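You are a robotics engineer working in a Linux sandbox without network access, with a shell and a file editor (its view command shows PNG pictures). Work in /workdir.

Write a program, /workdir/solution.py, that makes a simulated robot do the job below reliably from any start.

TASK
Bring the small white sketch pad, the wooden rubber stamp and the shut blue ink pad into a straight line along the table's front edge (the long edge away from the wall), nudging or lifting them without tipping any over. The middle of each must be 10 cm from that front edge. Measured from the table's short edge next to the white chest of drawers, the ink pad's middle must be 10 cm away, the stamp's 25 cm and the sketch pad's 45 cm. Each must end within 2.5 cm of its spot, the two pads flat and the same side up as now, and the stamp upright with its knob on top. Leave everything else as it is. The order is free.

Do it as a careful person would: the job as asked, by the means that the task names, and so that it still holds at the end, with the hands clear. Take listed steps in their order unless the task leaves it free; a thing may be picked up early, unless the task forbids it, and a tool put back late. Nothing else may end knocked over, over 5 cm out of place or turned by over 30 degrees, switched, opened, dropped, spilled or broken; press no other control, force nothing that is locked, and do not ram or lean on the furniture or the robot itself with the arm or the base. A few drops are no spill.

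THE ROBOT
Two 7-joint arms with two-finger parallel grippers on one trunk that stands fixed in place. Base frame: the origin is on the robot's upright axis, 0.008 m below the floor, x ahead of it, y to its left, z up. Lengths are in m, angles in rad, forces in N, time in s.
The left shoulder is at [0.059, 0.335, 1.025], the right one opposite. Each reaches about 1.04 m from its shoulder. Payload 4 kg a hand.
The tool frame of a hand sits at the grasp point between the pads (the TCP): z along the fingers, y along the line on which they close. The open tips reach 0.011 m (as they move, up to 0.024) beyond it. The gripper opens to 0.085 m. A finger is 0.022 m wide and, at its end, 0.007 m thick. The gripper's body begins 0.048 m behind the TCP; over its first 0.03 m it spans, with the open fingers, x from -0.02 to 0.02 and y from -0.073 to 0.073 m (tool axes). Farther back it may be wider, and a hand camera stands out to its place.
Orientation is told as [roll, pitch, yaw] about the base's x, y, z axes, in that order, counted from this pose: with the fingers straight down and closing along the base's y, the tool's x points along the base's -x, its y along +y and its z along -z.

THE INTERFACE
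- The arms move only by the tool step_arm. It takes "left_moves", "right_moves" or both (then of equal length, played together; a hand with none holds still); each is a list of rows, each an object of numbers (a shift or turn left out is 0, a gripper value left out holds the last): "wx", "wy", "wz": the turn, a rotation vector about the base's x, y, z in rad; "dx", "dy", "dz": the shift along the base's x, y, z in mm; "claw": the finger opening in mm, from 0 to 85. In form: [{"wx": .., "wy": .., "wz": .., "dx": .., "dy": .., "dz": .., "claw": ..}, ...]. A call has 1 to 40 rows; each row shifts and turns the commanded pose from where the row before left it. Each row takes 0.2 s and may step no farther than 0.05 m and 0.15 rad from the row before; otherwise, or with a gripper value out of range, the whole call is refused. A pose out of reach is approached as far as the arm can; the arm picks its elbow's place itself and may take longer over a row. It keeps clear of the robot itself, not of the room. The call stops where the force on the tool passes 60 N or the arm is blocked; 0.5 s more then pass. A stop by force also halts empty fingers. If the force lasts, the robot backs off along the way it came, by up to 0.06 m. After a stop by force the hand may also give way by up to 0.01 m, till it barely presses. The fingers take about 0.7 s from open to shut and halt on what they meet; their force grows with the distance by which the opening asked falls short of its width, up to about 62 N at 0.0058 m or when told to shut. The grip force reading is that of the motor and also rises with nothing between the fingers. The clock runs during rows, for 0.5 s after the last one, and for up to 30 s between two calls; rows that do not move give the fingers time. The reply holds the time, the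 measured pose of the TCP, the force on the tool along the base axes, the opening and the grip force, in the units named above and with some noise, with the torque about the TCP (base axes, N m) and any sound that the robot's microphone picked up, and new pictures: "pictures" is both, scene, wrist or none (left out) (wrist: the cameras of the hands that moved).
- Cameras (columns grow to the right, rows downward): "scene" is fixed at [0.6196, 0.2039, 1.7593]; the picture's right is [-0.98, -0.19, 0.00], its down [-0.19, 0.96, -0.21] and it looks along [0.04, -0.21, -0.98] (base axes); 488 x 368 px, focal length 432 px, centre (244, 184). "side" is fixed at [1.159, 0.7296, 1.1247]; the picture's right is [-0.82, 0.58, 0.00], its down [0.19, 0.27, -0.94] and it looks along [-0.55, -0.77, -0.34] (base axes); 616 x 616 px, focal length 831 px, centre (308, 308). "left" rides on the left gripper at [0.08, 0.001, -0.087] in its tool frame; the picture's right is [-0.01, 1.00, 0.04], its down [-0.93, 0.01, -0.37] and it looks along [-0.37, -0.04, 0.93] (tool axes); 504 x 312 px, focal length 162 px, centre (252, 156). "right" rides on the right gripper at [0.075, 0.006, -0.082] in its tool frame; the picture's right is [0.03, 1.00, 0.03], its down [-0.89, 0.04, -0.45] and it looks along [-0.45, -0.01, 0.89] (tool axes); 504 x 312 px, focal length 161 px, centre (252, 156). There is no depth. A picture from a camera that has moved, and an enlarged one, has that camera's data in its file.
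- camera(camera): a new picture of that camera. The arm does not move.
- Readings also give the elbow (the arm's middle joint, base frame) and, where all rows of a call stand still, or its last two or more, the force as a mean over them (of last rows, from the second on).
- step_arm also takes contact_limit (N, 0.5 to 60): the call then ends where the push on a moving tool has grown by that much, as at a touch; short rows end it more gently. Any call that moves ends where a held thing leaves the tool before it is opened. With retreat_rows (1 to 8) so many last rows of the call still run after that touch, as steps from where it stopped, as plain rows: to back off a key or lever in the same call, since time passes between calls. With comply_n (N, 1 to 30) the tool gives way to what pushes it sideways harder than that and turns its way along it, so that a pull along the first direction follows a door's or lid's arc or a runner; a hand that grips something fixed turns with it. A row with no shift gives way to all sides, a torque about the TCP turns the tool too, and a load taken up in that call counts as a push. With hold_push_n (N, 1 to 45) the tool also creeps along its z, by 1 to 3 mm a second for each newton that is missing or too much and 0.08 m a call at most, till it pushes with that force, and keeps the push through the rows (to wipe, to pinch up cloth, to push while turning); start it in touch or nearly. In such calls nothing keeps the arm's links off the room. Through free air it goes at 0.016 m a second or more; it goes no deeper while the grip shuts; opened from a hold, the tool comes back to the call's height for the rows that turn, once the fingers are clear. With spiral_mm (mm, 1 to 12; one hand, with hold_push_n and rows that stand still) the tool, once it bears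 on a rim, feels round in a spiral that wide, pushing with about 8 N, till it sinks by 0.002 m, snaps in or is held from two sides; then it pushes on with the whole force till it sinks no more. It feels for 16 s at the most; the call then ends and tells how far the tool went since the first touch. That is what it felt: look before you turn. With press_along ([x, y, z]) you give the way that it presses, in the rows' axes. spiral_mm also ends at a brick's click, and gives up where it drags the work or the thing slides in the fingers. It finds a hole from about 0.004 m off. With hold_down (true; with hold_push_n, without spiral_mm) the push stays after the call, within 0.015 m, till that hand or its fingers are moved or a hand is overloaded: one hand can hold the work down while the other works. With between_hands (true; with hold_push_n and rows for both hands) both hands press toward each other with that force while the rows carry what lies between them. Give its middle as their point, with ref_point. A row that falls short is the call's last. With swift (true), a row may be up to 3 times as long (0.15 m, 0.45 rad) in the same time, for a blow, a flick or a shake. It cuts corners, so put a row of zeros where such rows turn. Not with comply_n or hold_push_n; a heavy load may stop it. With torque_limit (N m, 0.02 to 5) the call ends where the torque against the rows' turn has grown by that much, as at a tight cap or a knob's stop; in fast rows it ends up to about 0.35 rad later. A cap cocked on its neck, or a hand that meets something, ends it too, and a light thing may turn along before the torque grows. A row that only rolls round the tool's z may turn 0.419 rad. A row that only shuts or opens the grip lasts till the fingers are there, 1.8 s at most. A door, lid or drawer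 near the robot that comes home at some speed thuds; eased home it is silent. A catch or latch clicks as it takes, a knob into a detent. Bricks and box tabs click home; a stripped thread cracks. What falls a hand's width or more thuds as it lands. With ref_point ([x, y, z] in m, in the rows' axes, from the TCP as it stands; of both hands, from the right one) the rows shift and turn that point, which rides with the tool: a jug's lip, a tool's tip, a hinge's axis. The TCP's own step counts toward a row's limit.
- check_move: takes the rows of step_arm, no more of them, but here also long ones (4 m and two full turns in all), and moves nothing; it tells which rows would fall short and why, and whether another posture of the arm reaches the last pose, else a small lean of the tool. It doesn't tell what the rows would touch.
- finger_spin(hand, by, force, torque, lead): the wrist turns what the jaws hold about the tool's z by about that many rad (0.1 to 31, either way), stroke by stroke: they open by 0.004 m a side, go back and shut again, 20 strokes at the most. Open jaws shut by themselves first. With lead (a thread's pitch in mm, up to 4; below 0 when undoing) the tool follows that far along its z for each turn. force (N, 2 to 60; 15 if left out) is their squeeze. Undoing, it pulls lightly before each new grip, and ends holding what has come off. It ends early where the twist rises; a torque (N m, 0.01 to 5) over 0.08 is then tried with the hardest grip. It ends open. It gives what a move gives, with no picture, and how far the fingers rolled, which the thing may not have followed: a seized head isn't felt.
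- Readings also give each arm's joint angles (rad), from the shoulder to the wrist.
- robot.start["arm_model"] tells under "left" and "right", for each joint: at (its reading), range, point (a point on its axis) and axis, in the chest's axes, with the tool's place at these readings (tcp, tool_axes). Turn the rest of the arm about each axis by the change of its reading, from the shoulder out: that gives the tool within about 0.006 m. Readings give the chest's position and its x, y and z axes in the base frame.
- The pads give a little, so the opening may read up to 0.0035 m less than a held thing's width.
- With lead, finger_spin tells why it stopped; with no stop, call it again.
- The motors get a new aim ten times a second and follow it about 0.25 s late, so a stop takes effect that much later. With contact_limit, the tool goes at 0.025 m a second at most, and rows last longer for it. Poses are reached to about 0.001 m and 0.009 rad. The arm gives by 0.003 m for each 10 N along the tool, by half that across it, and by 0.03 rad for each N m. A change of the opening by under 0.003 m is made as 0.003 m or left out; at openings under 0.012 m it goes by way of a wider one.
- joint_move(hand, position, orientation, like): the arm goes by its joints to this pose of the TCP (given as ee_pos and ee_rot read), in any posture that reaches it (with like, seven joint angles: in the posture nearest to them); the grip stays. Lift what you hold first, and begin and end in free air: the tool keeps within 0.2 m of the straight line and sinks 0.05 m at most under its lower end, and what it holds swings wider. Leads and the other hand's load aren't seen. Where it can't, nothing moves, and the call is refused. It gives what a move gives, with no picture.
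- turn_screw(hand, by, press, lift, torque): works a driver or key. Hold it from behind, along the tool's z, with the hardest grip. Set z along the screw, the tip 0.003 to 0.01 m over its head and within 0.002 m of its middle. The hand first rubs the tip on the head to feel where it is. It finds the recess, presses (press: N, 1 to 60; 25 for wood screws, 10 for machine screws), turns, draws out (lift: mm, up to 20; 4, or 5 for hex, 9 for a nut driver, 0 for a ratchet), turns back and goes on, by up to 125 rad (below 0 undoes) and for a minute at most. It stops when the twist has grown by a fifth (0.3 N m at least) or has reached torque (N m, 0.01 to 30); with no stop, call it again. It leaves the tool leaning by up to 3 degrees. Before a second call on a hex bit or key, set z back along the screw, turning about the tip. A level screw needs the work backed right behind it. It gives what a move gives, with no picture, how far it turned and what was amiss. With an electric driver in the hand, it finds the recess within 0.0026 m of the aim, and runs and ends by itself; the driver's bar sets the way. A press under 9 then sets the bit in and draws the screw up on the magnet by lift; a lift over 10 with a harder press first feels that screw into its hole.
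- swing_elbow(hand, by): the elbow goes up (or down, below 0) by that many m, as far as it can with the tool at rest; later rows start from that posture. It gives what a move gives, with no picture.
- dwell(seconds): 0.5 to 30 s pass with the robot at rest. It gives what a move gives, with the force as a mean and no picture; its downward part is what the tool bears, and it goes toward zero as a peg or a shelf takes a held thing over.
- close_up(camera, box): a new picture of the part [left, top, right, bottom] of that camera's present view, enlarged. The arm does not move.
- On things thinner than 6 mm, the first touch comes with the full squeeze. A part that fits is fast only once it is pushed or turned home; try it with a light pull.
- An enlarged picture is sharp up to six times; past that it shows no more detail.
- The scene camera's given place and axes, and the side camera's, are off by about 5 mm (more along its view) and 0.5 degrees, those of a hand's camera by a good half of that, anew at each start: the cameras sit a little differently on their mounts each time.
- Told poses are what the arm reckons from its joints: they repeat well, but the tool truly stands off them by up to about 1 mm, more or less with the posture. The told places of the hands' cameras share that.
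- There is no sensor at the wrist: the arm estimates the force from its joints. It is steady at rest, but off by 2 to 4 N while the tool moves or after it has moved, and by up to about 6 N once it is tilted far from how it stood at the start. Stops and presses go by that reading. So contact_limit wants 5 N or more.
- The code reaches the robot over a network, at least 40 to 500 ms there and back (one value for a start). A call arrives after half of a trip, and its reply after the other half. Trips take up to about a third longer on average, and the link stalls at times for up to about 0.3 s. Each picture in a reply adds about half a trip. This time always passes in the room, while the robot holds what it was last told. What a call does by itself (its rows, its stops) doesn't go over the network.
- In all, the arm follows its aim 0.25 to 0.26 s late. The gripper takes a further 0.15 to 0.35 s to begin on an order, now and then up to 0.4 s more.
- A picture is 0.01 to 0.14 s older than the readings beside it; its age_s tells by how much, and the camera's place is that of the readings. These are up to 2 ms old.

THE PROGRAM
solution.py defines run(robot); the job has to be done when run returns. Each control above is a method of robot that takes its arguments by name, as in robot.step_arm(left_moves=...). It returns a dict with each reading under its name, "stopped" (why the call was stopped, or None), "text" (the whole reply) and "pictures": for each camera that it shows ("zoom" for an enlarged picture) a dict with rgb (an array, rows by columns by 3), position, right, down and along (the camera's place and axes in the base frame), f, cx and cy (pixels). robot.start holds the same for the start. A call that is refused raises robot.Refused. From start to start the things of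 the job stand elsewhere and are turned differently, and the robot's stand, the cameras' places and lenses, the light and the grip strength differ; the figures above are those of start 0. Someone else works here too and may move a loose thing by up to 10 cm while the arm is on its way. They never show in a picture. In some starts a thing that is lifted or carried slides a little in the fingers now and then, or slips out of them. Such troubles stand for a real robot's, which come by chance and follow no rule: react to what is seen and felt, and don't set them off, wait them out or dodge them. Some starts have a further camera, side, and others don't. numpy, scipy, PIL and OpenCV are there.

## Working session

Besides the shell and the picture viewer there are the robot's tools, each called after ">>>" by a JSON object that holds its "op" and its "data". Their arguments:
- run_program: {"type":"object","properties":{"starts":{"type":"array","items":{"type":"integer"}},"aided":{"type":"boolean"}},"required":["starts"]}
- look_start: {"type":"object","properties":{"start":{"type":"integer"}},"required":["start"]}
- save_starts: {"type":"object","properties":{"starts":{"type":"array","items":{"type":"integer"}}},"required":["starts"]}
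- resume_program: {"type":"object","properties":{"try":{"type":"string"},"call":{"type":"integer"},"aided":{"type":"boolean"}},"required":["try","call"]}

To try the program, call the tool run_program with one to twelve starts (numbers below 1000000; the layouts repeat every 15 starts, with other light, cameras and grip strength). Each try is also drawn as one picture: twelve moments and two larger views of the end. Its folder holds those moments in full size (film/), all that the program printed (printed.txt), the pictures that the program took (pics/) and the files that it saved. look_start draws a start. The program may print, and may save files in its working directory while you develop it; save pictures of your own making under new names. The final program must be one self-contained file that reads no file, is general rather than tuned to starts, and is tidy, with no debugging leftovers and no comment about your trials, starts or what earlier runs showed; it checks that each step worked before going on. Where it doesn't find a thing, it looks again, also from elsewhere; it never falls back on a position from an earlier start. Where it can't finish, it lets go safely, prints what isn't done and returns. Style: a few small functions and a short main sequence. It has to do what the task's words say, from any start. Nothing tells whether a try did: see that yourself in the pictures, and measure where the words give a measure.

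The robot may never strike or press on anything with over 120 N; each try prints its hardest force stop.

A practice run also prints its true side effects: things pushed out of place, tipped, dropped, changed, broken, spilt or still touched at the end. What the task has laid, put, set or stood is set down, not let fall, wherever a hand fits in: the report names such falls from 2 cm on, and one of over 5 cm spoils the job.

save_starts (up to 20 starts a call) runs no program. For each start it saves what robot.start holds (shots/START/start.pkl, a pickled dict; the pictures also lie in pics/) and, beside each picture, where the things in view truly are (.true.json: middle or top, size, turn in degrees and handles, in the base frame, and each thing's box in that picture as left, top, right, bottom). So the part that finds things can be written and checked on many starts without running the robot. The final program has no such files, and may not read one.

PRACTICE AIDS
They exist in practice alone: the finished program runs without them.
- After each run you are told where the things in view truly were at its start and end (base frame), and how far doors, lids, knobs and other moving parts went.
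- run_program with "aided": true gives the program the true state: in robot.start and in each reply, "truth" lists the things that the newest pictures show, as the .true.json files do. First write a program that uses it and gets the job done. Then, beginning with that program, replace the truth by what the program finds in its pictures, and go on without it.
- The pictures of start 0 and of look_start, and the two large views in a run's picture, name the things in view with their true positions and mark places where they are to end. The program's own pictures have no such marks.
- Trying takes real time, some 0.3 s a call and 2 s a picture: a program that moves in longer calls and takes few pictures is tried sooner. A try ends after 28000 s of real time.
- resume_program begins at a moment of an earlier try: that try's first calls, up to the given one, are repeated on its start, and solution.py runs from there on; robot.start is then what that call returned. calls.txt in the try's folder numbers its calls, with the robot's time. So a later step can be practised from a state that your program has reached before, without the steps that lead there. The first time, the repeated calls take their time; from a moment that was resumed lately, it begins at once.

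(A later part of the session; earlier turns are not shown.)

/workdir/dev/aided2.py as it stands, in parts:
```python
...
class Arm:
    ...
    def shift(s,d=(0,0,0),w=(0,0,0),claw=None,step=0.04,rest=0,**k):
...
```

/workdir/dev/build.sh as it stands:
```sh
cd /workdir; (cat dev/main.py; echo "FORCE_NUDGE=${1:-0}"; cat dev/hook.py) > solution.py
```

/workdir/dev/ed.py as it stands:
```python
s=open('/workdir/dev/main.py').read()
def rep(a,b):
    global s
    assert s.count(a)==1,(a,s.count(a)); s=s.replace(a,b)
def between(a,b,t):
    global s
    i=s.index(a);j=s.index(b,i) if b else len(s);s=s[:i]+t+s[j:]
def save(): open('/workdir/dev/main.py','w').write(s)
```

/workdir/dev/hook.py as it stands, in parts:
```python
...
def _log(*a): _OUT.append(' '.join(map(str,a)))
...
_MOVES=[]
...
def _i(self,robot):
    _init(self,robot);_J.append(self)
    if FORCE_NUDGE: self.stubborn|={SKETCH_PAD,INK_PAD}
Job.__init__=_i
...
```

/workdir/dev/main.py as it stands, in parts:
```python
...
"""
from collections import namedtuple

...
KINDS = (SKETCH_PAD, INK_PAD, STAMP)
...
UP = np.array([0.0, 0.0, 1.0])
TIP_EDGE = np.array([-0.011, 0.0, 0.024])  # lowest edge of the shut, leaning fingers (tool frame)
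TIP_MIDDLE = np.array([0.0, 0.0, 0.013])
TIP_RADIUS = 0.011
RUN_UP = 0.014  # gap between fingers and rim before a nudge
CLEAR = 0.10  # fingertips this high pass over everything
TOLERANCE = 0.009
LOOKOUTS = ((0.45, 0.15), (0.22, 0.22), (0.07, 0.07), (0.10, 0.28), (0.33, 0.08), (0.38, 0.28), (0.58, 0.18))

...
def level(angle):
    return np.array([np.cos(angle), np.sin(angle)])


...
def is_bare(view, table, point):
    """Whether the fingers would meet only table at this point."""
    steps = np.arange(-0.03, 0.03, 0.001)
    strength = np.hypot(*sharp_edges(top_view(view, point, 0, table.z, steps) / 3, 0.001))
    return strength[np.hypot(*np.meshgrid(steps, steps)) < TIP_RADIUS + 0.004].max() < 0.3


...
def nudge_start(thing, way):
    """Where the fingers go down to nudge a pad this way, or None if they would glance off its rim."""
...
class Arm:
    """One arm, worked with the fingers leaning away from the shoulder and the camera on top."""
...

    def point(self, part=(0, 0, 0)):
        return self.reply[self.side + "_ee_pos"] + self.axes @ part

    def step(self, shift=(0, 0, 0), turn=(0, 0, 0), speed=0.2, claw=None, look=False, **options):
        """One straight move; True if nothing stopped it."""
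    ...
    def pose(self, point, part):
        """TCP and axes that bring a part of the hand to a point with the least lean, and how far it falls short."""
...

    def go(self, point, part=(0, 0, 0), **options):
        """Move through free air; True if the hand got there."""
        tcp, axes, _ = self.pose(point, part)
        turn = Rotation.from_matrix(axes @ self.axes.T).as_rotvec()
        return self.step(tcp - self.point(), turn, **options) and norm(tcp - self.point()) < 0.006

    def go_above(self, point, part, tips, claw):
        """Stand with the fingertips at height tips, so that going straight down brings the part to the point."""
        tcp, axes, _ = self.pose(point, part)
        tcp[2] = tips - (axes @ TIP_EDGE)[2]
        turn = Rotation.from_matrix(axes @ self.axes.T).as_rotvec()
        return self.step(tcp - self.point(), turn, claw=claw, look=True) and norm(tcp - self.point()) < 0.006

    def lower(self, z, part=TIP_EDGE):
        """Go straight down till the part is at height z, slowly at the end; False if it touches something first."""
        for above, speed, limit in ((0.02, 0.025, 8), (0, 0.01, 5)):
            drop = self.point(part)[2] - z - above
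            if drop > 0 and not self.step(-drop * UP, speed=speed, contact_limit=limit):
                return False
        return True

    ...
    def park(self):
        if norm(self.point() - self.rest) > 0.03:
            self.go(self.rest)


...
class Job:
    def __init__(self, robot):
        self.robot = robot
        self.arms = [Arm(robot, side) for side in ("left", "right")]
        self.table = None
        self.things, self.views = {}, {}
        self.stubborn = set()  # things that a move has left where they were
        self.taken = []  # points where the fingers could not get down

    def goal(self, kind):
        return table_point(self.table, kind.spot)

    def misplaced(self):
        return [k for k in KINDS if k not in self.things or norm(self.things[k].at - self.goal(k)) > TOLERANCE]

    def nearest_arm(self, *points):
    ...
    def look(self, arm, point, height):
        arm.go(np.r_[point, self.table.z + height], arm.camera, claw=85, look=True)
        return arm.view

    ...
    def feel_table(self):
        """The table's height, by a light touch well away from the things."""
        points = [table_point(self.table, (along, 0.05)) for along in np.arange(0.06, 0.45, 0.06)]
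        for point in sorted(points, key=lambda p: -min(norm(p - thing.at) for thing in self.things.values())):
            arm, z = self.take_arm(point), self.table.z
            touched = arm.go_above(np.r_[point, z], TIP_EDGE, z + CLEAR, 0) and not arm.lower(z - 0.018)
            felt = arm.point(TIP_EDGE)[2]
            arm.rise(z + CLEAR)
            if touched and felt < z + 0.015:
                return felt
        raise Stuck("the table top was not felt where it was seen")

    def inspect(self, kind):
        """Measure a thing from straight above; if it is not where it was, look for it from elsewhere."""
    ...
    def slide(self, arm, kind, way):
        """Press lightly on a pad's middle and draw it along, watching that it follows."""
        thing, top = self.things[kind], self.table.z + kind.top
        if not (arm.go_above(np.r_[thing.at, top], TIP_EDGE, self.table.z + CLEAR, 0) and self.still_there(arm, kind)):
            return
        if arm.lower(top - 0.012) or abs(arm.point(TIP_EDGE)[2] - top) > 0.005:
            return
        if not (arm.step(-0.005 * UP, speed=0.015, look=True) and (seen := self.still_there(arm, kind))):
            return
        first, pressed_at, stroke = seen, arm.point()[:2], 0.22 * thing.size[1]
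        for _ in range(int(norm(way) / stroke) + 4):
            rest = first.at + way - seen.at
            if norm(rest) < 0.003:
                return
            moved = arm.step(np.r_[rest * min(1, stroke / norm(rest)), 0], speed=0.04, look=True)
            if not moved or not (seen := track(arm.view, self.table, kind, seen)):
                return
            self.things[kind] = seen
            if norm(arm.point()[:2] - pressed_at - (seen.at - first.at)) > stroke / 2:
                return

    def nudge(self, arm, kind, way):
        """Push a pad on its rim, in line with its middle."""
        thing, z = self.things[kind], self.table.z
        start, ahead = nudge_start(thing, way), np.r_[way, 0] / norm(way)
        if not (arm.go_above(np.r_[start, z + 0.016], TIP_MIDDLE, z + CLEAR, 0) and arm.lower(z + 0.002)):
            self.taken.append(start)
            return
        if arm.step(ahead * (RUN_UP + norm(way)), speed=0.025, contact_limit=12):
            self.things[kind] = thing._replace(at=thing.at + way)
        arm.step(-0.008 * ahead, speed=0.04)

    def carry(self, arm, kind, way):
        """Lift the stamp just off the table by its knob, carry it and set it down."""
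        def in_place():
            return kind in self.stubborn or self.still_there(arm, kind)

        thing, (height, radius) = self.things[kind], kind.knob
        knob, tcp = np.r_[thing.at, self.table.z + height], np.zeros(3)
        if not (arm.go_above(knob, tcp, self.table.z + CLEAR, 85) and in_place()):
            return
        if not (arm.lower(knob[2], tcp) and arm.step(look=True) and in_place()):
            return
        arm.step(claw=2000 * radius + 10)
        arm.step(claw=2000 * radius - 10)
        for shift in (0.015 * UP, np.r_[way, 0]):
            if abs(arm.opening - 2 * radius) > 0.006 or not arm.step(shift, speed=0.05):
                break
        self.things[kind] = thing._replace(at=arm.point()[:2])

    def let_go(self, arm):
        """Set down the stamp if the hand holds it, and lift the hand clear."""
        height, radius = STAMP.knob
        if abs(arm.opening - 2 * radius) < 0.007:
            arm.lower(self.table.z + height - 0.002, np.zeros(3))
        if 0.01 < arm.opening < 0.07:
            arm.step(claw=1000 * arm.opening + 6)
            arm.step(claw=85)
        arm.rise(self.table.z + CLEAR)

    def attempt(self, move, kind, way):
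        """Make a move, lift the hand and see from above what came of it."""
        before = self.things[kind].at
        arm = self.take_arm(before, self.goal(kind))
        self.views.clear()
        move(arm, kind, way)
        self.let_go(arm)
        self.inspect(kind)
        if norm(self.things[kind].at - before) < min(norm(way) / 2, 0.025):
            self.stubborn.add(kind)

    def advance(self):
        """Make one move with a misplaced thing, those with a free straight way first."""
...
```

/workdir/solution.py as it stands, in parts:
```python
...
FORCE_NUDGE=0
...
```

>>> {"op": "run_program", "data": {"starts": [31,32,33,35,36,37,38,39,40,41,43,44]}}

```text
start 31: the program ran to its end; ended at 166 s after 56 calls; force stops 0; side effects: none; picture: runs/009_start31/film.png
truly, at the start (base frame, m): sketch pad middle [0.806, 0.15, 0.755], turned -108.0 degrees; table front strip top [0.973, 0.392, 0.75], turned -133.0 degrees; rubber stamp middle [0.688, -0.014, 0.789], turned -163.0 degrees; ink pad middle [0.559, -0.16, 0.757], turned -103.0 degrees; ink pad lid middle [0.559, -0.16, 0.764], turned to -0.0 degrees (shut 0.0, open 178.0); graphite pencil middle [0.826, -0.152, 0.754], turned -49.0 degrees; ruler middle [0.825, -0.308, 0.752], turned -16.0 degrees
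truly, at the end (base frame, m): sketch pad middle [0.758, 0.199, 0.755], turned -105.0 degrees; rubber stamp middle [0.619, 0.044, 0.789], turned -163.0 degrees; ink pad middle [0.514, -0.066, 0.757], turned -102.0 degrees; ink pad lid middle [0.514, -0.066, 0.764], turned to -0.0 degrees (shut 0.0, open 178.0)
truly, parts that move: ink pad lid turns from 0 (shut) to 178 (open) degrees: -0 at the start, -0 to -0 on the way, -0 at the end
sl:skex1 sl:inkx1 ca:rubx1

start 32: the program ran to its end; ended at 198 s after 76 calls; force stops 0; side effects: none; picture: runs/009_start32/film.png
truly, at the start (base frame, m): sketch pad middle [0.794, 0.092, 0.776], turned -112.0 degrees; table front strip top [0.996, 0.36, 0.772], turned -137.0 degrees; rubber stamp middle [0.683, -0.1, 0.811], turned -167.0 degrees; ink pad middle [0.572, -0.176, 0.778], turned -107.0 degrees; ink pad lid middle [0.572, -0.176, 0.786], turned to -0.0 degrees (shut 0.0, open 178.0); ruler middle [0.782, -0.333, 0.773], turned -66.0 degrees; graphite pencil middle [0.806, -0.18, 0.775], turned -53.0 degrees
truly, at the end (base frame, m): sketch pad middle [0.756, 0.159, 0.776], turned -112.0 degrees; table front strip top [0.996, 0.36, 0.772], turned -137.0 degrees; rubber stamp middle [0.608, 0.029, 0.811], turned -167.0 degrees; ink pad middle [0.496, -0.072, 0.778], turned -107.0 degrees; ink pad lid middle [0.496, -0.072, 0.786], turned to -0.0 degrees (shut 0.0, open 178.0); ruler middle [0.782, -0.333, 0.773], turned -66.0 degrees
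truly, parts that move: ink pad lid turns from 0 (shut) to 178 (open) degrees: -0 at the start, -0 to -0 on the way, -0 at the end
sl:skex1 nu:skex3 sl:inkx1 ca:rubx1

start 33: the program ran to its end; ended at 158 s after 55 calls; force stops 0; side effects: none; picture: runs/009_start33/film.png
truly, at the start (base frame, m): sketch pad middle [0.919, 0.134, 0.757], turned -112.0 degrees; table front strip top [1.052, 0.318, 0.753], turned -137.0 degrees; rubber stamp middle [0.761, -0.044, 0.792], turned -167.0 degrees; ink pad middle [0.626, -0.167, 0.759], turned -107.0 degrees; ink pad lid middle [0.626, -0.167, 0.768], turned to -0.0 degrees (shut 0.0, open 178.0); graphite pencil middle [0.863, -0.224, 0.756], turned -53.0 degrees
truly, at the end (base frame, m): sketch pad middle [0.807, 0.121, 0.757], turned -112.0 degrees; table front strip top [1.052, 0.318, 0.753], turned -137.0 degrees; rubber stamp middle [0.663, -0.014, 0.792], turned -167.0 degrees; ink pad middle [0.55, -0.115, 0.759], turned -107.0 degrees; ink pad lid middle [0.55, -0.115, 0.768], turned to -0.0 degrees (shut 0.0, open 178.0)
truly, parts that move: ink pad lid turns from 0 (shut) to 178 (open) degrees: -0 at the start, -0 to -0 on the way, -0 at the end
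sl:skex1 sl:inkx1 ca:rubx1

start 35: the program ran to its end; ended at 183 s after 69 calls; force stops 0; side effects: none; picture: runs/009_start35/film.png
truly, at the start (base frame, m): sketch pad middle [0.77, 0.156, 0.766], turned -107.0 degrees; table front strip top [0.957, 0.423, 0.762], turned -132.0 degrees; rubber stamp middle [0.714, 0.012, 0.801], turned -162.0 degrees; ink pad middle [0.547, -0.156, 0.769], turned -102.0 degrees; ink pad lid middle [0.547, -0.156, 0.777], turned to -0.0 degrees (shut 0.0, open 178.0); graphite pencil middle [0.813, -0.131, 0.765], turned -48.0 degrees; ruler middle [0.822, -0.328, 0.763], turned -72.0 degrees
truly, at the end (base frame, m): sketch pad middle [0.731, 0.203, 0.766], turned -106.0 degrees; table front strip top [0.957, 0.423, 0.762], turned -132.0 degrees; rubber stamp middle [0.594, 0.063, 0.801], turned -162.0 degrees; ink pad middle [0.496, -0.049, 0.769], turned -102.0 degrees; ink pad lid middle [0.496, -0.049, 0.777], turned to -0.0 degrees (shut 0.0, open 178.0)
truly, parts that move: ink pad lid turns from 0 (shut) to 178 (open) degrees: -0 at the start, -0 to -0 on the way, -0 at the end
sl:skex1 nu:skex2 sl:inkx1 ca:rubx1

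start 36: the program ran to its end; ended at 163 s after 58 calls; force stops 0; side effects: none; picture: runs/009_start36/film.png
truly, at the start (base frame, m): sketch pad middle [0.885, 0.316, 0.77], turned -103.0 degrees; table front strip top [0.96, 0.503, 0.766], turned -128.0 degrees; rubber stamp middle [0.747, 0.048, 0.806], turned -158.0 degrees; ink pad middle [0.647, -0.054, 0.772], turned -98.0 degrees; ink pad lid middle [0.647, -0.054, 0.78], turned to -0.0 degrees (shut 0.0, open 178.0); graphite pencil middle [0.854, -0.061, 0.769], turned -44.0 degrees; ruler middle [0.847, -0.222, 0.767], turned -23.0 degrees
truly, at the end (base frame, m): sketch pad middle [0.746, 0.278, 0.77], turned -103.0 degrees; rubber stamp middle [0.621, 0.118, 0.806], turned -157.0 degrees; ink pad middle [0.528, 0.0, 0.772], turned -98.0 degrees; ink pad lid middle [0.528, 0.0, 0.78], turned to -0.0 degrees (shut 0.0, open 178.0)
truly, parts that move: ink pad lid turns from 0 (shut) to 178 (open) degrees: -0 at the start, -0 to -0 on the way, -0 at the end
sl:skex1 sl:inkx1 ca:rubx1

start 37: the program ran to its end; ended at 181 s after 62 calls; force stops 0; side effects: none; picture: runs/009_start37/film.png
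truly, at the start (base frame, m): sketch pad middle [0.883, 0.184, 0.756], turned -105.0 degrees; table front strip top [0.996, 0.396, 0.751], turned -130.0 degrees; rubber stamp middle [0.786, 0.005, 0.79], turned -160.0 degrees; ink pad middle [0.7, -0.115, 0.758], turned -100.0 degrees; ink pad lid middle [0.7, -0.115, 0.765], turned to -0.0 degrees (shut 0.0, open 178.0); graphite pencil middle [0.875, -0.155, 0.755], turned -46.0 degrees
truly, at the end (base frame, m): sketch pad middle [0.784, 0.181, 0.756], turned -105.0 degrees; table front strip top [0.996, 0.396, 0.751], turned -130.0 degrees; rubber stamp middle [0.658, 0.027, 0.79], turned -159.0 degrees; ink pad middle [0.557, -0.085, 0.758], turned -100.0 degrees; ink pad lid middle [0.557, -0.085, 0.765], turned to -0.0 degrees (shut 0.0, open 178.0)
truly, parts that move: ink pad lid turns from 0 (shut) to 178 (open) degrees: -0 at the start, -0 to -0 on the way, -0 at the end
sl:skex1 sl:inkx1 ca:rubx1

start 38: the program ran to its end; ended at 159 s after 54 calls; force stops 0; side effects: none; picture: runs/009_start38/film.png
truly, at the start (base frame, m): sketch pad middle [0.825, 0.05, 0.749], turned -115.0 degrees; rubber stamp middle [0.719, -0.07, 0.784], turned -170.0 degrees; ink pad middle [0.6, -0.194, 0.752], turned -110.0 degrees; ink pad lid middle [0.6, -0.194, 0.76], turned to -0.0 degrees (shut 0.0, open 178.0); graphite pencil middle [0.807, -0.247, 0.748], turned -56.0 degrees; ruler middle [0.783, -0.434, 0.746], turned -23.0 degrees
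truly, at the end (base frame, m): sketch pad middle [0.783, 0.102, 0.749], turned -115.0 degrees; table front strip top [1.022, 0.273, 0.745], turned -140.0 degrees; rubber stamp middle [0.624, -0.025, 0.784], turned -169.0 degrees; ink pad middle [0.508, -0.122, 0.752], turned -110.0 degrees; ink pad lid middle [0.508, -0.122, 0.76], turned to -0.0 degrees (shut 0.0, open 178.0)
truly, parts that move: ink pad lid turns from 0 (shut) to 178 (open) degrees: -0 at the start, -0 to -0 on the way, -0 at the end
sl:skex1 sl:inkx1 ca:rubx1

start 39: the program ran to its end; ended at 171 s after 60 calls; force stops 0; side effects: none; picture: runs/009_start39/film.png
truly, at the start (base frame, m): sketch pad middle [0.885, 0.277, 0.757], turned -103.0 degrees; table front strip top [0.965, 0.449, 0.753], turned -128.0 degrees; rubber stamp middle [0.762, 0.024, 0.792], turned -158.0 degrees; ink pad middle [0.683, -0.071, 0.759], turned -98.0 degrees; ink pad lid middle [0.683, -0.071, 0.767], turned to -0.0 degrees (shut 0.0, open 178.0); ruler middle [0.81, -0.292, 0.754], turned -25.0 degrees; graphite pencil middle [0.864, -0.105, 0.757], turned -44.0 degrees
truly, at the end (base frame, m): sketch pad middle [0.763, 0.23, 0.757], turned -103.0 degrees; table front strip top [0.965, 0.449, 0.753], turned -128.0 degrees; rubber stamp middle [0.642, 0.07, 0.792], turned -157.0 degrees; ink pad middle [0.547, -0.045, 0.759], turned -98.0 degrees; ink pad lid middle [0.547, -0.045, 0.767], turned to -0.0 degrees (shut 0.0, open 178.0)
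truly, parts that move: ink pad lid turns from 0 (shut) to 178 (open) degrees: -0 at the start, -0 to -0 on the way, -0 at the end
sl:skex1 sl:inkx1 ca:rubx1

start 40: the program ran to its end; ended at 177 s after 61 calls; force stops 0; side effects: none; picture: runs/009_start40/film.png
truly, at the start (base frame, m): sketch pad middle [0.864, 0.254, 0.743], turned -108.0 degrees; table front strip top [0.934, 0.39, 0.738], turned -133.0 degrees; rubber stamp middle [0.679, 0.006, 0.777], turned -163.0 degrees; ink pad middle [0.607, -0.096, 0.745], turned -103.0 degrees; ink pad lid middle [0.607, -0.096, 0.752], turned to -0.0 degrees (shut 0.0, open 178.0); graphite pencil middle [0.788, -0.145, 0.742], turned -49.0 degrees; ruler middle [0.793, -0.345, 0.74], turned -25.0 degrees
truly, at the end (base frame, m): sketch pad middle [0.719, 0.195, 0.743], turned -94.0 degrees; table front strip top [0.934, 0.39, 0.738], turned -133.0 degrees; rubber stamp middle [0.585, 0.05, 0.777], turned -163.0 degrees; ink pad middle [0.483, -0.063, 0.745], turned -102.0 degrees; ink pad lid middle [0.483, -0.063, 0.752], turned to -0.0 degrees (shut 0.0, open 178.0)
truly, parts that move: ink pad lid turns from 0 (shut) to 178 (open) degrees: -0 at the start, -0 to -0 on the way, -0 at the end
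sl:skex1 sl:inkx1 ca:rubx1

start 41: the program ran to its end; ended at 158 s after 58 calls; force stops 0; side effects: none; picture: runs/009_start41/film.png
truly, at the start (base frame, m): sketch pad middle [0.788, 0.07, 0.773], turned -109.0 degrees; table front strip top [1.008, 0.36, 0.768], turned -134.0 degrees; rubber stamp middle [0.715, -0.045, 0.808], turned -164.0 degrees; ink pad middle [0.634, -0.158, 0.775], turned -104.0 degrees; ink pad lid middle [0.634, -0.158, 0.784], turned to -0.0 degrees (shut 0.0, open 178.0); ruler middle [0.759, -0.375, 0.77], turned -41.0 degrees; graphite pencil middle [0.845, -0.19, 0.772], turned -50.0 degrees
truly, at the end (base frame, m): sketch pad middle [0.774, 0.157, 0.773], turned -113.0 degrees; table front strip top [1.008, 0.36, 0.768], turned -134.0 degrees; rubber stamp middle [0.635, 0.01, 0.808], turned -164.0 degrees; ink pad middle [0.528, -0.097, 0.775], turned -104.0 degrees; ink pad lid middle [0.528, -0.097, 0.784], turned to -0.0 degrees (shut 0.0, open 178.0); ruler middle [0.759, -0.375, 0.77], turned -41.0 degrees
truly, parts that move: ink pad lid turns from 0 (shut) to 178 (open) degrees: -0 at the start, -0 to -0 on the way, -0 at the end
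sl:skex1 sl:inkx1 ca:rubx1

start 43: the program ran to its end; ended at 208 s after 77 calls; force stops 0; side effects: none; picture: runs/009_start43/film.png
truly, at the start (base frame, m): sketch pad middle [0.83, 0.097, 0.763], turned -108.0 degrees; table front strip top [0.995, 0.389, 0.758], turned -133.0 degrees; rubber stamp middle [0.728, -0.035, 0.797], turned -163.0 degrees; ink pad middle [0.653, -0.122, 0.765], turned -103.0 degrees; ink pad lid middle [0.653, -0.122, 0.773], turned to -0.0 degrees (shut 0.0, open 178.0); ruler middle [0.798, -0.307, 0.76], turned -20.0 degrees; graphite pencil middle [0.845, -0.154, 0.762], turned -49.0 degrees
truly, at the end (base frame, m): sketch pad middle [0.767, 0.185, 0.763], turned -116.0 degrees; table front strip top [0.995, 0.389, 0.758], turned -133.0 degrees; rubber stamp middle [0.635, 0.043, 0.797], turned -163.0 degrees; ink pad middle [0.53, -0.068, 0.765], turned -103.0 degrees; ink pad lid middle [0.53, -0.068, 0.773], turned to -0.0 degrees (shut 0.0, open 178.0)
truly, parts that move: ink pad lid turns from 0 (shut) to 178 (open) degrees: -0 at the start, -0 to -0 on the way, -0 at the end
sl:skex1 nu:skex3 sl:inkx1 ca:rubx1

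start 44: the program ran to its end; ended at 164 s after 59 calls; force stops 0; side effects: none; picture: runs/009_start44/film.png
truly, at the start (base frame, m): sketch pad middle [0.948, 0.146, 0.745], turned -115.0 degrees; table front strip top [1.04, 0.286, 0.74], turned -140.0 degrees; rubber stamp middle [0.831, -0.031, 0.779], turned -170.0 degrees; ink pad middle [0.62, -0.191, 0.747], turned -110.0 degrees; ink pad lid middle [0.62, -0.191, 0.754], turned to -0.0 degrees (shut 0.0, open 178.0); graphite pencil middle [0.827, -0.226, 0.744], turned -56.0 degrees; ruler middle [0.778, -0.423, 0.742], turned -34.0 degrees
truly, at the end (base frame, m): sketch pad middle [0.806, 0.117, 0.745], turned -112.0 degrees; table front strip top [1.04, 0.286, 0.74], turned -140.0 degrees; rubber stamp middle [0.651, -0.008, 0.779], turned -167.0 degrees; ink pad middle [0.534, -0.104, 0.747], turned -110.0 degrees; ink pad lid middle [0.534, -0.104, 0.755], turned to -0.0 degrees (shut 0.0, open 178.0)
truly, parts that move: ink pad lid turns from 0 (shut) to 178 (open) degrees: -0 at the start, -0 to -0 on the way, -0 at the end; notebook cover turns from 0 (shut) to 182 (open) degrees: 181.6 at the start, 181.6 to 181.6 on the way, 181.6 at the end
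sl:skex1 sl:inkx1 ca:rubx1
```

```bash
cd /workdir && for d in runs/009_*; do echo "== $d"; grep -E "NUDGE|SLIDE|CARRY|search" $d/out.txt | tail -n +10 | cut -c1-75; done | head -190
```

```text
== runs/009_start31
   search sketch pad sc 0.79 at [0.805 0.146] yaw -18 size [149. 106.]
SLIDE sketch pad [-0.047  0.047]
   search sketch pad sc 0.76 at [0.756 0.194] yaw -16 size [149. 106.]
   search ink pad sc 0.59 at [ 0.561 -0.157] yaw 77 size [115.  69.]
SLIDE ink pad [-0.043  0.094]
   search ink pad sc 0.66 at [ 0.516 -0.062] yaw 78 size [115.  69.]
   search rubber stamp sc 0.35 at [ 0.69  -0.011] yaw 17 size [61. 30.]
CARRY rubber stamp [-0.069  0.057]
   search rubber stamp sc 0.36 at [0.616 0.04 ] yaw 17 size [61. 30.]
   search ink pad sc 0.66 at [ 0.515 -0.062] yaw 78 size [115.  69.]
   search sketch pad sc 0.74 at [0.756 0.195] yaw -16 size [149. 106.]
== runs/009_start32
   search sketch pad sc 0.73 at [0.795 0.094] yaw -22 size [150. 107.]
SLIDE sketch pad [-0.042  0.071]
   search sketch pad sc 0.75 at [0.795 0.094] yaw -22 size [150. 107.]
NUDGE sketch pad [-0.043  0.042]
   search sketch pad sc 0.75 at [0.754 0.126] yaw -23 size [152. 107.]
NUDGE sketch pad [-0.001  0.039]
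   search sketch pad sc 0.73 at [0.761 0.157] yaw -22 size [152. 107.]
NUDGE sketch pad [-0.008  0.009]
   search sketch pad sc 0.76 at [0.756 0.16 ] yaw -22 size [152. 107.]
   search ink pad sc 0.67 at [ 0.574 -0.18 ] yaw 73 size [114.  74.]
SLIDE ink pad [-0.076  0.105]
   search ink pad sc 0.68 at [ 0.499 -0.075] yaw 73 size [114.  74.]
   search rubber stamp sc 0.36 at [ 0.685 -0.103] yaw 13 size [62. 30.]
CARRY rubber stamp [-0.077  0.131]
   search rubber stamp sc 0.33 at [0.609 0.03 ] yaw 12 size [62. 30.]
   search ink pad sc 0.67 at [ 0.498 -0.075] yaw 73 size [114.  74.]
   search sketch pad sc 0.74 at [0.755 0.16 ] yaw -22 size [152. 107.]
== runs/009_start33
   search sketch pad sc 0.71 at [0.922 0.136] yaw -22 size [150. 107.]
SLIDE sketch pad [-0.111 -0.013]
   search sketch pad sc 0.73 at [0.809 0.122] yaw -22 size [150. 107.]
   search ink pad sc 0.71 at [ 0.63  -0.168] yaw 73 size [109.  75.]
SLIDE ink pad [-0.074  0.052]
   search ink pad sc 0.71 at [ 0.553 -0.116] yaw 73 size [109.  75.]
   search rubber stamp sc 0.35 at [ 0.764 -0.045] yaw 13 size [62. 30.]
CARRY rubber stamp [-0.099  0.031]
   search rubber stamp sc 0.36 at [ 0.666 -0.014] yaw 13 size [62. 30.]
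   search ink pad sc 0.71 at [ 0.554 -0.116] yaw 73 size [109.  75.]
   search sketch pad sc 0.73 at [0.809 0.122] yaw -22 size [150. 107.]
== runs/009_start35
   search sketch pad sc 0.71 at [0.773 0.154] yaw -18 size [152. 109.]
SLIDE sketch pad [-0.041  0.053]
   search sketch pad sc 0.73 at [0.774 0.154] yaw -17 size [152. 109.]
NUDGE sketch pad [-0.053  0.028]
   search sketch pad sc 0.70 at [0.728 0.172] yaw -17 size [152. 109.]
NUDGE sketch pad [0.004 0.036]
   search sketch pad sc 0.72 at [0.734 0.201] yaw -16 size [152. 109.]
   search ink pad sc 0.54 at [ 0.548 -0.158] yaw 77 size [120.  78.]
SLIDE ink pad [-0.051  0.107]
   search ink pad sc 0.66 at [ 0.498 -0.051] yaw 78 size [120.  78.]
   search rubber stamp sc 0.33 at [0.717 0.01 ] yaw 18 size [62. 32.]
CARRY rubber stamp [-0.12  0.05]
   search rubber stamp sc 0.34 at [0.597 0.06 ] yaw 18 size [62. 30.]
   search ink pad sc 0.66 at [ 0.498 -0.051] yaw 78 size [120.  78.]
   search sketch pad sc 0.76 at [0.734 0.201] yaw -16 size [152. 109.]
== runs/009_start36
   search sketch pad sc 0.73 at [0.887 0.313] yaw -14 size [154. 109.]
SLIDE sketch pad [-0.139 -0.04 ]
   search sketch pad sc 0.74 at [0.748 0.275] yaw -14 size [154. 109.]
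   search ink pad sc 0.63 at [ 0.646 -0.054] yaw 81 size [115.  78.]
SLIDE ink pad [-0.116  0.054]
   search ink pad sc 0.69 at [ 0.528 -0.003] yaw 82 size [115.  78.]
   search rubber stamp sc 0.30 at [0.748 0.045] yaw 22 size [64. 32.]
CARRY rubber stamp [-0.125  0.072]
   search rubber stamp sc 0.31 at [0.622 0.114] yaw 23 size [62. 30.]
   search ink pad sc 0.69 at [ 0.528 -0.002] yaw 82 size [115.  78.]
   search sketch pad sc 0.74 at [0.748 0.275] yaw -14 size [154. 109.]
== runs/009_start37
   search sketch pad sc 0.74 at [0.884 0.182] yaw -15 size [147. 104.]
SLIDE sketch pad [-0.098 -0.003]
   search sketch pad sc 0.76 at [0.783 0.178] yaw -15 size [147. 104.]
   search ink pad sc 0.68 at [ 0.7   -0.118] yaw 80 size [102.  77.]
SLIDE ink pad [-0.14   0.029]
   search ink pad sc 0.67 at [ 0.558 -0.088] yaw 80 size [102.  77.]
   search rubber stamp sc 0.38 at [0.786 0.002] yaw 20 size [61. 30.]
CARRY rubber stamp [-0.129  0.024]
   search rubber stamp sc 0.39 at [0.657 0.025] yaw 21 size [61. 29.]
   search ink pad sc 0.68 at [ 0.558 -0.088] yaw 80 size [102.  77.]
   search sketch pad sc 0.76 at [0.784 0.179] yaw -15 size [147. 104.]
== runs/009_start38
   search sketch pad sc 0.76 at [0.822 0.051] yaw -25 size [146. 104.]
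SLIDE sketch pad [-0.042  0.051]
   search sketch pad sc 0.77 at [0.78  0.102] yaw -25 size [146. 104.]
   search ink pad sc 0.65 at [ 0.601 -0.194] yaw 70 size [115.  78.]
SLIDE ink pad [-0.091  0.072]
   search ink pad sc 0.64 at [ 0.509 -0.121] yaw 70 size [115.  78.]
   search rubber stamp sc 0.27 at [ 0.721 -0.07 ] yaw 17 size [62. 35.]
CARRY rubber stamp [-0.095  0.044]
   search rubber stamp sc 0.36 at [ 0.625 -0.024] yaw 11 size [61. 30.]
   search ink pad sc 0.63 at [ 0.509 -0.121] yaw 70 size [115.  78.]
   search sketch pad sc 0.74 at [0.78  0.102] yaw -25 size [146. 104.]
== runs/009_start39
   search sketch pad sc 0.80 at [0.884 0.275] yaw -13 size [146. 104.]
SLIDE sketch pad [-0.119 -0.047]
   search sketch pad sc 0.77 at [0.762 0.228] yaw -13 size [146. 104.]
   search ink pad sc 0.65 at [ 0.682 -0.074] yaw 82 size [104.  72.]
SLIDE ink pad [-0.133  0.026]
   search ink pad sc 0.64 at [ 0.546 -0.047] yaw 82 size [104.  72.]
   search rubber stamp sc 0.36 at [0.761 0.023] yaw 23 size [61. 30.]
CARRY rubber stamp [-0.12   0.047]
   search rubber stamp sc 0.35 at [0.64  0.068] yaw 23 size [61. 29.]
   search ink pad sc 0.64 at [ 0.546 -0.047] yaw 82 size [104.  72.]
   search sketch pad sc 0.77 at [0.762 0.228] yaw -13 size [146. 104.]
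== runs/009_start40
   search sketch pad sc 0.67 at [0.863 0.256] yaw -17 size [147. 104.]
SLIDE sketch pad [-0.143 -0.06 ]
   search sketch pad sc 0.73 at [0.718 0.197] yaw -4 size [147. 104.]
   search ink pad sc 0.69 at [ 0.607 -0.095] yaw 77 size [109.  74.]
SLIDE ink pad [-0.124  0.034]
   search ink pad sc 0.66 at [ 0.484 -0.059] yaw 78 size [109.  74.]
   search rubber stamp sc 0.38 at [0.679 0.008] yaw 17 size [61. 29.]
CARRY rubber stamp [-0.094  0.042]
   search rubber stamp sc 0.36 at [0.585 0.051] yaw 18 size [61. 29.]
   search ink pad sc 0.68 at [ 0.484 -0.061] yaw 77 size [109.  74.]
   search sketch pad sc 0.70 at [0.718 0.197] yaw -4 size [146. 104.]
== runs/009_start41
   search sketch pad sc 0.67 at [0.788 0.068] yaw -19 size [150. 107.]
SLIDE sketch pad [-0.012  0.086]
   search sketch pad sc 0.74 at [0.774 0.155] yaw -23 size [150. 107.]
   search ink pad sc 0.69 at [ 0.637 -0.158] yaw 76 size [118.  69.]
SLIDE ink pad [-0.105  0.061]
   search ink pad sc 0.66 at [ 0.531 -0.097] yaw 76 size [117.  67.]
   search rubber stamp sc 0.35 at [ 0.718 -0.046] yaw 16 size [62. 30.]
CARRY rubber stamp [-0.081  0.056]
   search rubber stamp sc 0.33 at [0.634 0.007] yaw 15 size [62. 30.]
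   search ink pad sc 0.68 at [ 0.53  -0.097] yaw 76 size [118.  69.]
   search sketch pad sc 0.74 at [0.774 0.155] yaw -23 size [150. 107.]
== runs/009_start43
   search sketch pad sc 0.77 at [0.83  0.096] yaw -18 size [150. 107.]
SLIDE sketch pad [-0.059  0.093]
   search sketch pad sc 0.78 at [0.83  0.097] yaw -18 size [150. 107.]
NUDGE sketch pad [-0.046  0.039]
   search sketch pad sc 0.74 at [0.795 0.132] yaw -24 size [150. 107.]
NUDGE sketch pad [-0.041  0.044]
   search sketch pad sc 0.76 at [0.754 0.16 ] yaw -26 size [150. 107.]
NUDGE sketch pad [0.017 0.028]
   search sketch pad sc 0.74 at [0.768 0.184] yaw -26 size [150. 107.]
   search ink pad sc 0.51 at [ 0.652 -0.12 ] yaw 77 size [115.  70.]
SLIDE ink pad [-0.121  0.054]
   search ink pad sc 0.49 at [ 0.528 -0.066] yaw 77 size [115.  70.]
   search rubber stamp sc 0.24 at [ 0.727 -0.033] yaw 17 size [62. 30.]
CARRY rubber stamp [-0.093  0.076]
   search rubber stamp sc 0.33 at [0.635 0.042] yaw 17 size [62. 30.]
   search ink pad sc 0.49 at [ 0.528 -0.066] yaw 77 size [115.  70.]
   search sketch pad sc 0.76 at [0.767 0.185] yaw -26 size [150. 107.]
== runs/009_start44
   search sketch pad sc 0.78 at [0.948 0.146] yaw -25 size [147. 106.]
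SLIDE sketch pad [-0.144 -0.029]
   search sketch pad sc 0.77 at [0.806 0.117] yaw -22 size [147. 104.]
   search ink pad sc 0.65 at [ 0.618 -0.193] yaw 70 size [114.  69.]
SLIDE ink pad [-0.084  0.086]
   search ink pad sc 0.66 at [ 0.533 -0.107] yaw 71 size [115.  70.]
   search rubber stamp sc 0.39 at [ 0.829 -0.032] yaw 10 size [61. 30.]
CARRY rubber stamp [-0.18   0.021]
   search rubber stamp sc 0.33 at [ 0.65 -0.01] yaw 13 size [61. 29.]
   search ink pad sc 0.64 at [ 0.533 -0.107] yaw 70 size [114.  70.]
   search sketch pad sc 0.76 at [0.806 0.117] yaw -22 size [147. 104.]
```

```bash
cd /workdir && for s in 32 35 43; do echo "== $s"; awk '/SLIDE sketch/{f=1} f{print} /NUDGE/{if(f)exit}' runs/009_start$s/out.txt | cut -c1-170; done
```

```text
== 32
SLIDE sketch pad [-0.042  0.071]
   t=52.4 l [ 54 -14 -43] tip [0.7951 0.093  0.8723] lean 0.30 F [-0.3, -0.3, -1.5] w 0.0 
   track sketch pad sc 0.65 at [0.795 0.094] yaw -22 size [150. 107.]
   t=56.6 l [  0   0 -84] tip [0.795  0.0934 0.7876] lean 0.30 F [-0.7, -0.9, -1.7] w 0.0 
   t=58.7 l [  0   0 -19] tip [0.7947 0.0934 0.7804] lean 0.30 F [-0.3, 0.1, 0.1] w 0.0 stopped in row 8 (left hand): the force on the tool changed by as much as was aske
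   t=60.1 l [ 0  0 -5] tip [0.7949 0.0932 0.7803] lean 0.30 F [-3.1, 1.3, 5.7] w 0.0 
   track sketch pad sc 0.50 at [0.796 0.094] yaw -22 size [150. 107.]
   t=61.9 l [-12  20   0] tip [0.7838 0.1102 0.7801] lean 0.31 F [2.0, -3.4, 3.7] w 0.0 
   track sketch pad sc 0.55 at [0.796 0.094] yaw -22 size [150. 107.]
   t=63.6 l [ 0  0 91] tip [0.7822 0.1133 0.8659] lean 0.30 F [-0.1, 0.0, -1.1] w 0.0 
   t=65.0 l [-40  -6  48] tip [0.7423 0.108  0.9154] lean 0.30 F [-0.2, 0.6, -2.1] w 0.085 
   search sketch pad sc 0.75 at [0.795 0.094] yaw -22 size [150. 107.]
NUDGE sketch pad [-0.043  0.042]
== 35
SLIDE sketch pad [-0.041  0.053]
   t=51.1 l [ 48 -15 -44] tip [0.773 0.154 0.862] lean 0.30 F [-2.3, 0.8, -0.3] w 0.0 
   track sketch pad sc 0.56 at [0.773 0.154] yaw -17 size [152. 109.]
   t=55.4 l [  0   0 -83] tip [0.773  0.1539 0.7779] lean 0.30 F [-0.8, 0.8, 0.1] w 0.0 
   t=57.4 l [  0   0 -19] tip [0.773  0.1539 0.7713] lean 0.30 F [-1.2, 0.5, 1.0] w 0.0 stopped in row 7 (left hand): the force on the tool changed by as much as was aske
   t=58.8 l [ 0  0 -5] tip [0.7731 0.1539 0.7713] lean 0.30 F [-4.0, 1.3, 7.1] w 0.0 
   track sketch pad sc 0.48 at [0.772 0.154] yaw -17 size [152. 109.]
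   t=60.6 l [-15  19   0] tip [0.7605 0.1703 0.7713] lean 0.30 F [0.7, -2.8, 5.0] w 0.0 
   track sketch pad sc 0.51 at [0.773 0.154] yaw -18 size [152. 109.]
   t=62.4 l [ 0  0 91] tip [0.7579 0.1734 0.8572] lean 0.30 F [0.9, 1.0, -2.4] w 0.0 
   t=63.9 l [-33  -4  49] tip [0.7253 0.1688 0.9058] lean 0.30 F [0.2, 0.8, 0.4] w 0.0816 
   search sketch pad sc 0.73 at [0.774 0.154] yaw -17 size [152. 109.]
NUDGE sketch pad [-0.053  0.028]
== 43
SLIDE sketch pad [-0.059  0.093]
   t=55.5 l [ 46 -18 -42] tip [0.8299 0.096  0.8592] lean 0.32 F [-0.8, 1.0, -2.8] w 0.0 
   track sketch pad sc 0.60 at [0.83  0.096] yaw -18 size [150. 107.]
   t=59.7 l [  0   0 -84] tip [0.8293 0.0958 0.7747] lean 0.32 F [1.1, 0.4, -1.5] w 0.0 
   t=61.6 l [  0   0 -20] tip [0.8299 0.0954 0.7669] lean 0.32 F [-2.1, 1.1, 1.7] w 0.0 stopped in row 6 (left hand): the force on the tool changed by as much as was aske
   t=63.0 l [ 0  0 -5] tip [0.8301 0.0953 0.7668] lean 0.32 F [-3.1, 2.3, 4.5] w 0.0 
   track sketch pad sc 0.49 at [0.83  0.096] yaw -17 size [150. 107.]
   t=64.9 l [-13  20   0] tip [0.8181 0.1124 0.7668] lean 0.33 F [-0.9, -1.3, 2.4] w 0.0 
   track sketch pad sc 0.52 at [0.831 0.096] yaw -18 size [150. 107.]
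   t=66.8 l [ 0  0 91] tip [0.8165 0.115  0.8525] lean 0.32 F [-1.3, 2.5, -2.0] w 0.0 
   t=68.2 l [-34  -3  48] tip [0.7827 0.1129 0.9008] lean 0.30 F [-0.2, 0.2, -1.3] w 0.0848 
   search sketch pad sc 0.78 at [0.83  0.097] yaw -18 size [150. 107.]
NUDGE sketch pad [-0.046  0.039]
```

```bash
cd /workdir/dev && cp main.py main_v1.py && python3 - <<'EOF'
from ed import *
rep("from collections import namedtuple","from collections import Counter, namedtuple")
rep("""TIP_RADIUS = 0.011
RUN_UP = 0.014  # gap between fingers and rim before a nudge
CLEAR = 0.10  # fingertips this high pass over everything
TOLERANCE = 0.009
""","""TIP_RADIUS = 0.008
RUN_UP = 0.017  # gap between fingers and rim before a nudge
CLEAR = 0.10  # fingertips this high pass over everything
""")
rep("TIP_EDGE = np.array([-0.011","TCP = np.zeros(3)\nTIP_EDGE = np.array([-0.011")
rep("< TIP_RADIUS + 0.004]","< TIP_RADIUS + 0.007]")
rep("def point(self, part=(0, 0, 0)):","def point(self, part=TCP):")
between("    def go(self, point","    def lower(self",'''    def go(self, point, part, claw, tips=None):
        """Bring a part of the hand to a point, or over it with the fingertips at height tips, and take a picture."""
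        tcp, axes, _ = self.pose(point, part)
        if tips:
            tcp[2] = tips - (axes @ TIP_EDGE)[2]
        turn = Rotation.from_matrix(axes @ self.axes.T).as_rotvec()
        return self.step(tcp - self.point(), turn, claw=claw, look=True) and norm(tcp - self.point()) < 0.006

''')
rep("self.go(self.rest)","self.go(self.rest, TCP, 85)")
rep("arm.camera, claw=85, look=True)","arm.camera, 85)")
rep("arm.go_above(np.r_[point, z], TIP_EDGE, z + CLEAR, 0)","arm.go(np.r_[point, z], TIP_EDGE, 0, z + CLEAR)")
rep("arm.go_above(np.r_[thing.at, top], TIP_EDGE, self.table.z + CLEAR, 0)","arm.go(np.r_[thing.at, top], TIP_EDGE, 0, self.table.z + CLEAR)")
rep("arm.go_above(np.r_[start, z + 0.016], TIP_MIDDLE, z + CLEAR, 0)","arm.go(np.r_[start, z + 0.016], TIP_MIDDLE, 0, z + CLEAR)")
rep("""        knob, tcp = np.r_[thing.at, self.table.z + height], np.zeros(3)
        if not (arm.go_above(knob, tcp, self.table.z + CLEAR, 85) and in_place()):
            return
        if not (arm.lower(knob[2], tcp) and""","""        knob = np.r_[thing.at, self.table.z + height]
        if not (arm.go(knob, TCP, 85, self.table.z + CLEAR) and in_place()):
            return
        if not (arm.lower(knob[2], TCP) and""")
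rep("height - 0.002, np.zeros(3))","height - 0.002, TCP)")
rep("""        self.taken = []  # points where the fingers could not get down
""","""        self.taken = []  # points where the fingers could not get down
        self.lag = np.zeros(2)  # how far the last move fell short of its aim
        self.moves = Counter()
""")
rep("""        return [k for k in KINDS if k not in self.things or norm(self.things[k].at - self.goal(k)) > TOLERANCE]
""","""        \"\"\"The things off their spots; the more often one has been moved, the less fussy the measure.\"\"\"
        return [kind for kind in KINDS if kind not in self.things
                or norm(self.things[kind].at - self.goal(kind)) > min(0.006 + 0.0007 * self.moves[kind], 0.015)]
""")
rep("""        start, ahead = nudge_start(thing, way), np.r_[way, 0] / norm(way)
""","""        start, ahead = nudge_start(thing, way), way / norm(way)
""")
rep("""        if arm.step(ahead * (RUN_UP + norm(way)), speed=0.025, contact_limit=12):
            self.things[kind] = thing._replace(at=thing.at + way)
        arm.step(-0.008 * ahead, speed=0.04)
""","""        push = way + ahead * np.clip(self.lag @ ahead, -0.006, 0.012)
        if arm.step(np.r_[RUN_UP * ahead + push, 0], speed=0.025, contact_limit=12):
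            self.things[kind] = thing._replace(at=thing.at + push)
        arm.step(np.r_[-0.008 * ahead, 0], speed=0.04)
""")
rep("""        self.let_go(arm)
        self.inspect(kind)
        if norm(self""","""        self.let_go(arm)
        aim = self.things[kind].at
        self.inspect(kind)
        self.moves[kind] += 1
        self.lag = way * ((aim - self.things[kind].at) @ way) / (way @ way)
        if norm(self""")
save()
EOF
cat >> hook.py <<'EOF'

if FORCE_NUDGE>=2:
    # belief is spoiled once per thing (stands for a thing that was moved); the first carry lets go half way
    _rng=np.random.default_rng();_done=set()
    _ins=Job.inspect
    def _i2(self,kind):
        _ins(self,kind)
        if kind not in _done:
            _done.add(kind);d=_rng.uniform(0.02,0.10)*level(_rng.uniform(0,6.28))
            _log('FAKE',kind.name,np.round(d,3));_MOVES.append(f'fake{1000*norm(d):.0f}')
            self.things[kind]=self.things[kind]._replace(at=self.things[kind].at+d)
    Job.inspect=_i2
    _st2=Arm.step
    def _s2(self,shift=(0,0,0),*a,**k):
        if 'slip' not in _done and k.get('speed')==0.05 and norm(shift[:2])>0.02 and self.opening<0.05:
            _done.add('slip');_MOVES.append('slip');_log('FAKE slip')
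            r={'dx':shift[0]*1000/20,'dy':shift[1]*1000/20}
            self.reply=self.robot.step_arm(**{self.side+'_moves':[r]*5+[dict(r,claw=38)]*3+[{'claw':21}]})
            return False
        return _st2(self,shift,*a,**k)
    Arm.step=_s2
EOF
sed -i 's/if FORCE_NUDGE: self.stubborn/if FORCE_NUDGE%2: self.stubborn/' hook.py
cd .. && sh dev/build.sh 2 && python3 -c "import solution" && awk 'length>120' dev/main.py
```

```text
        out_of_reach = self.nearest_arm(thing.at, self.goal(kind)).pose(np.r_[start, self.table.z + 0.016], TIP_MIDDLE)[2]
```

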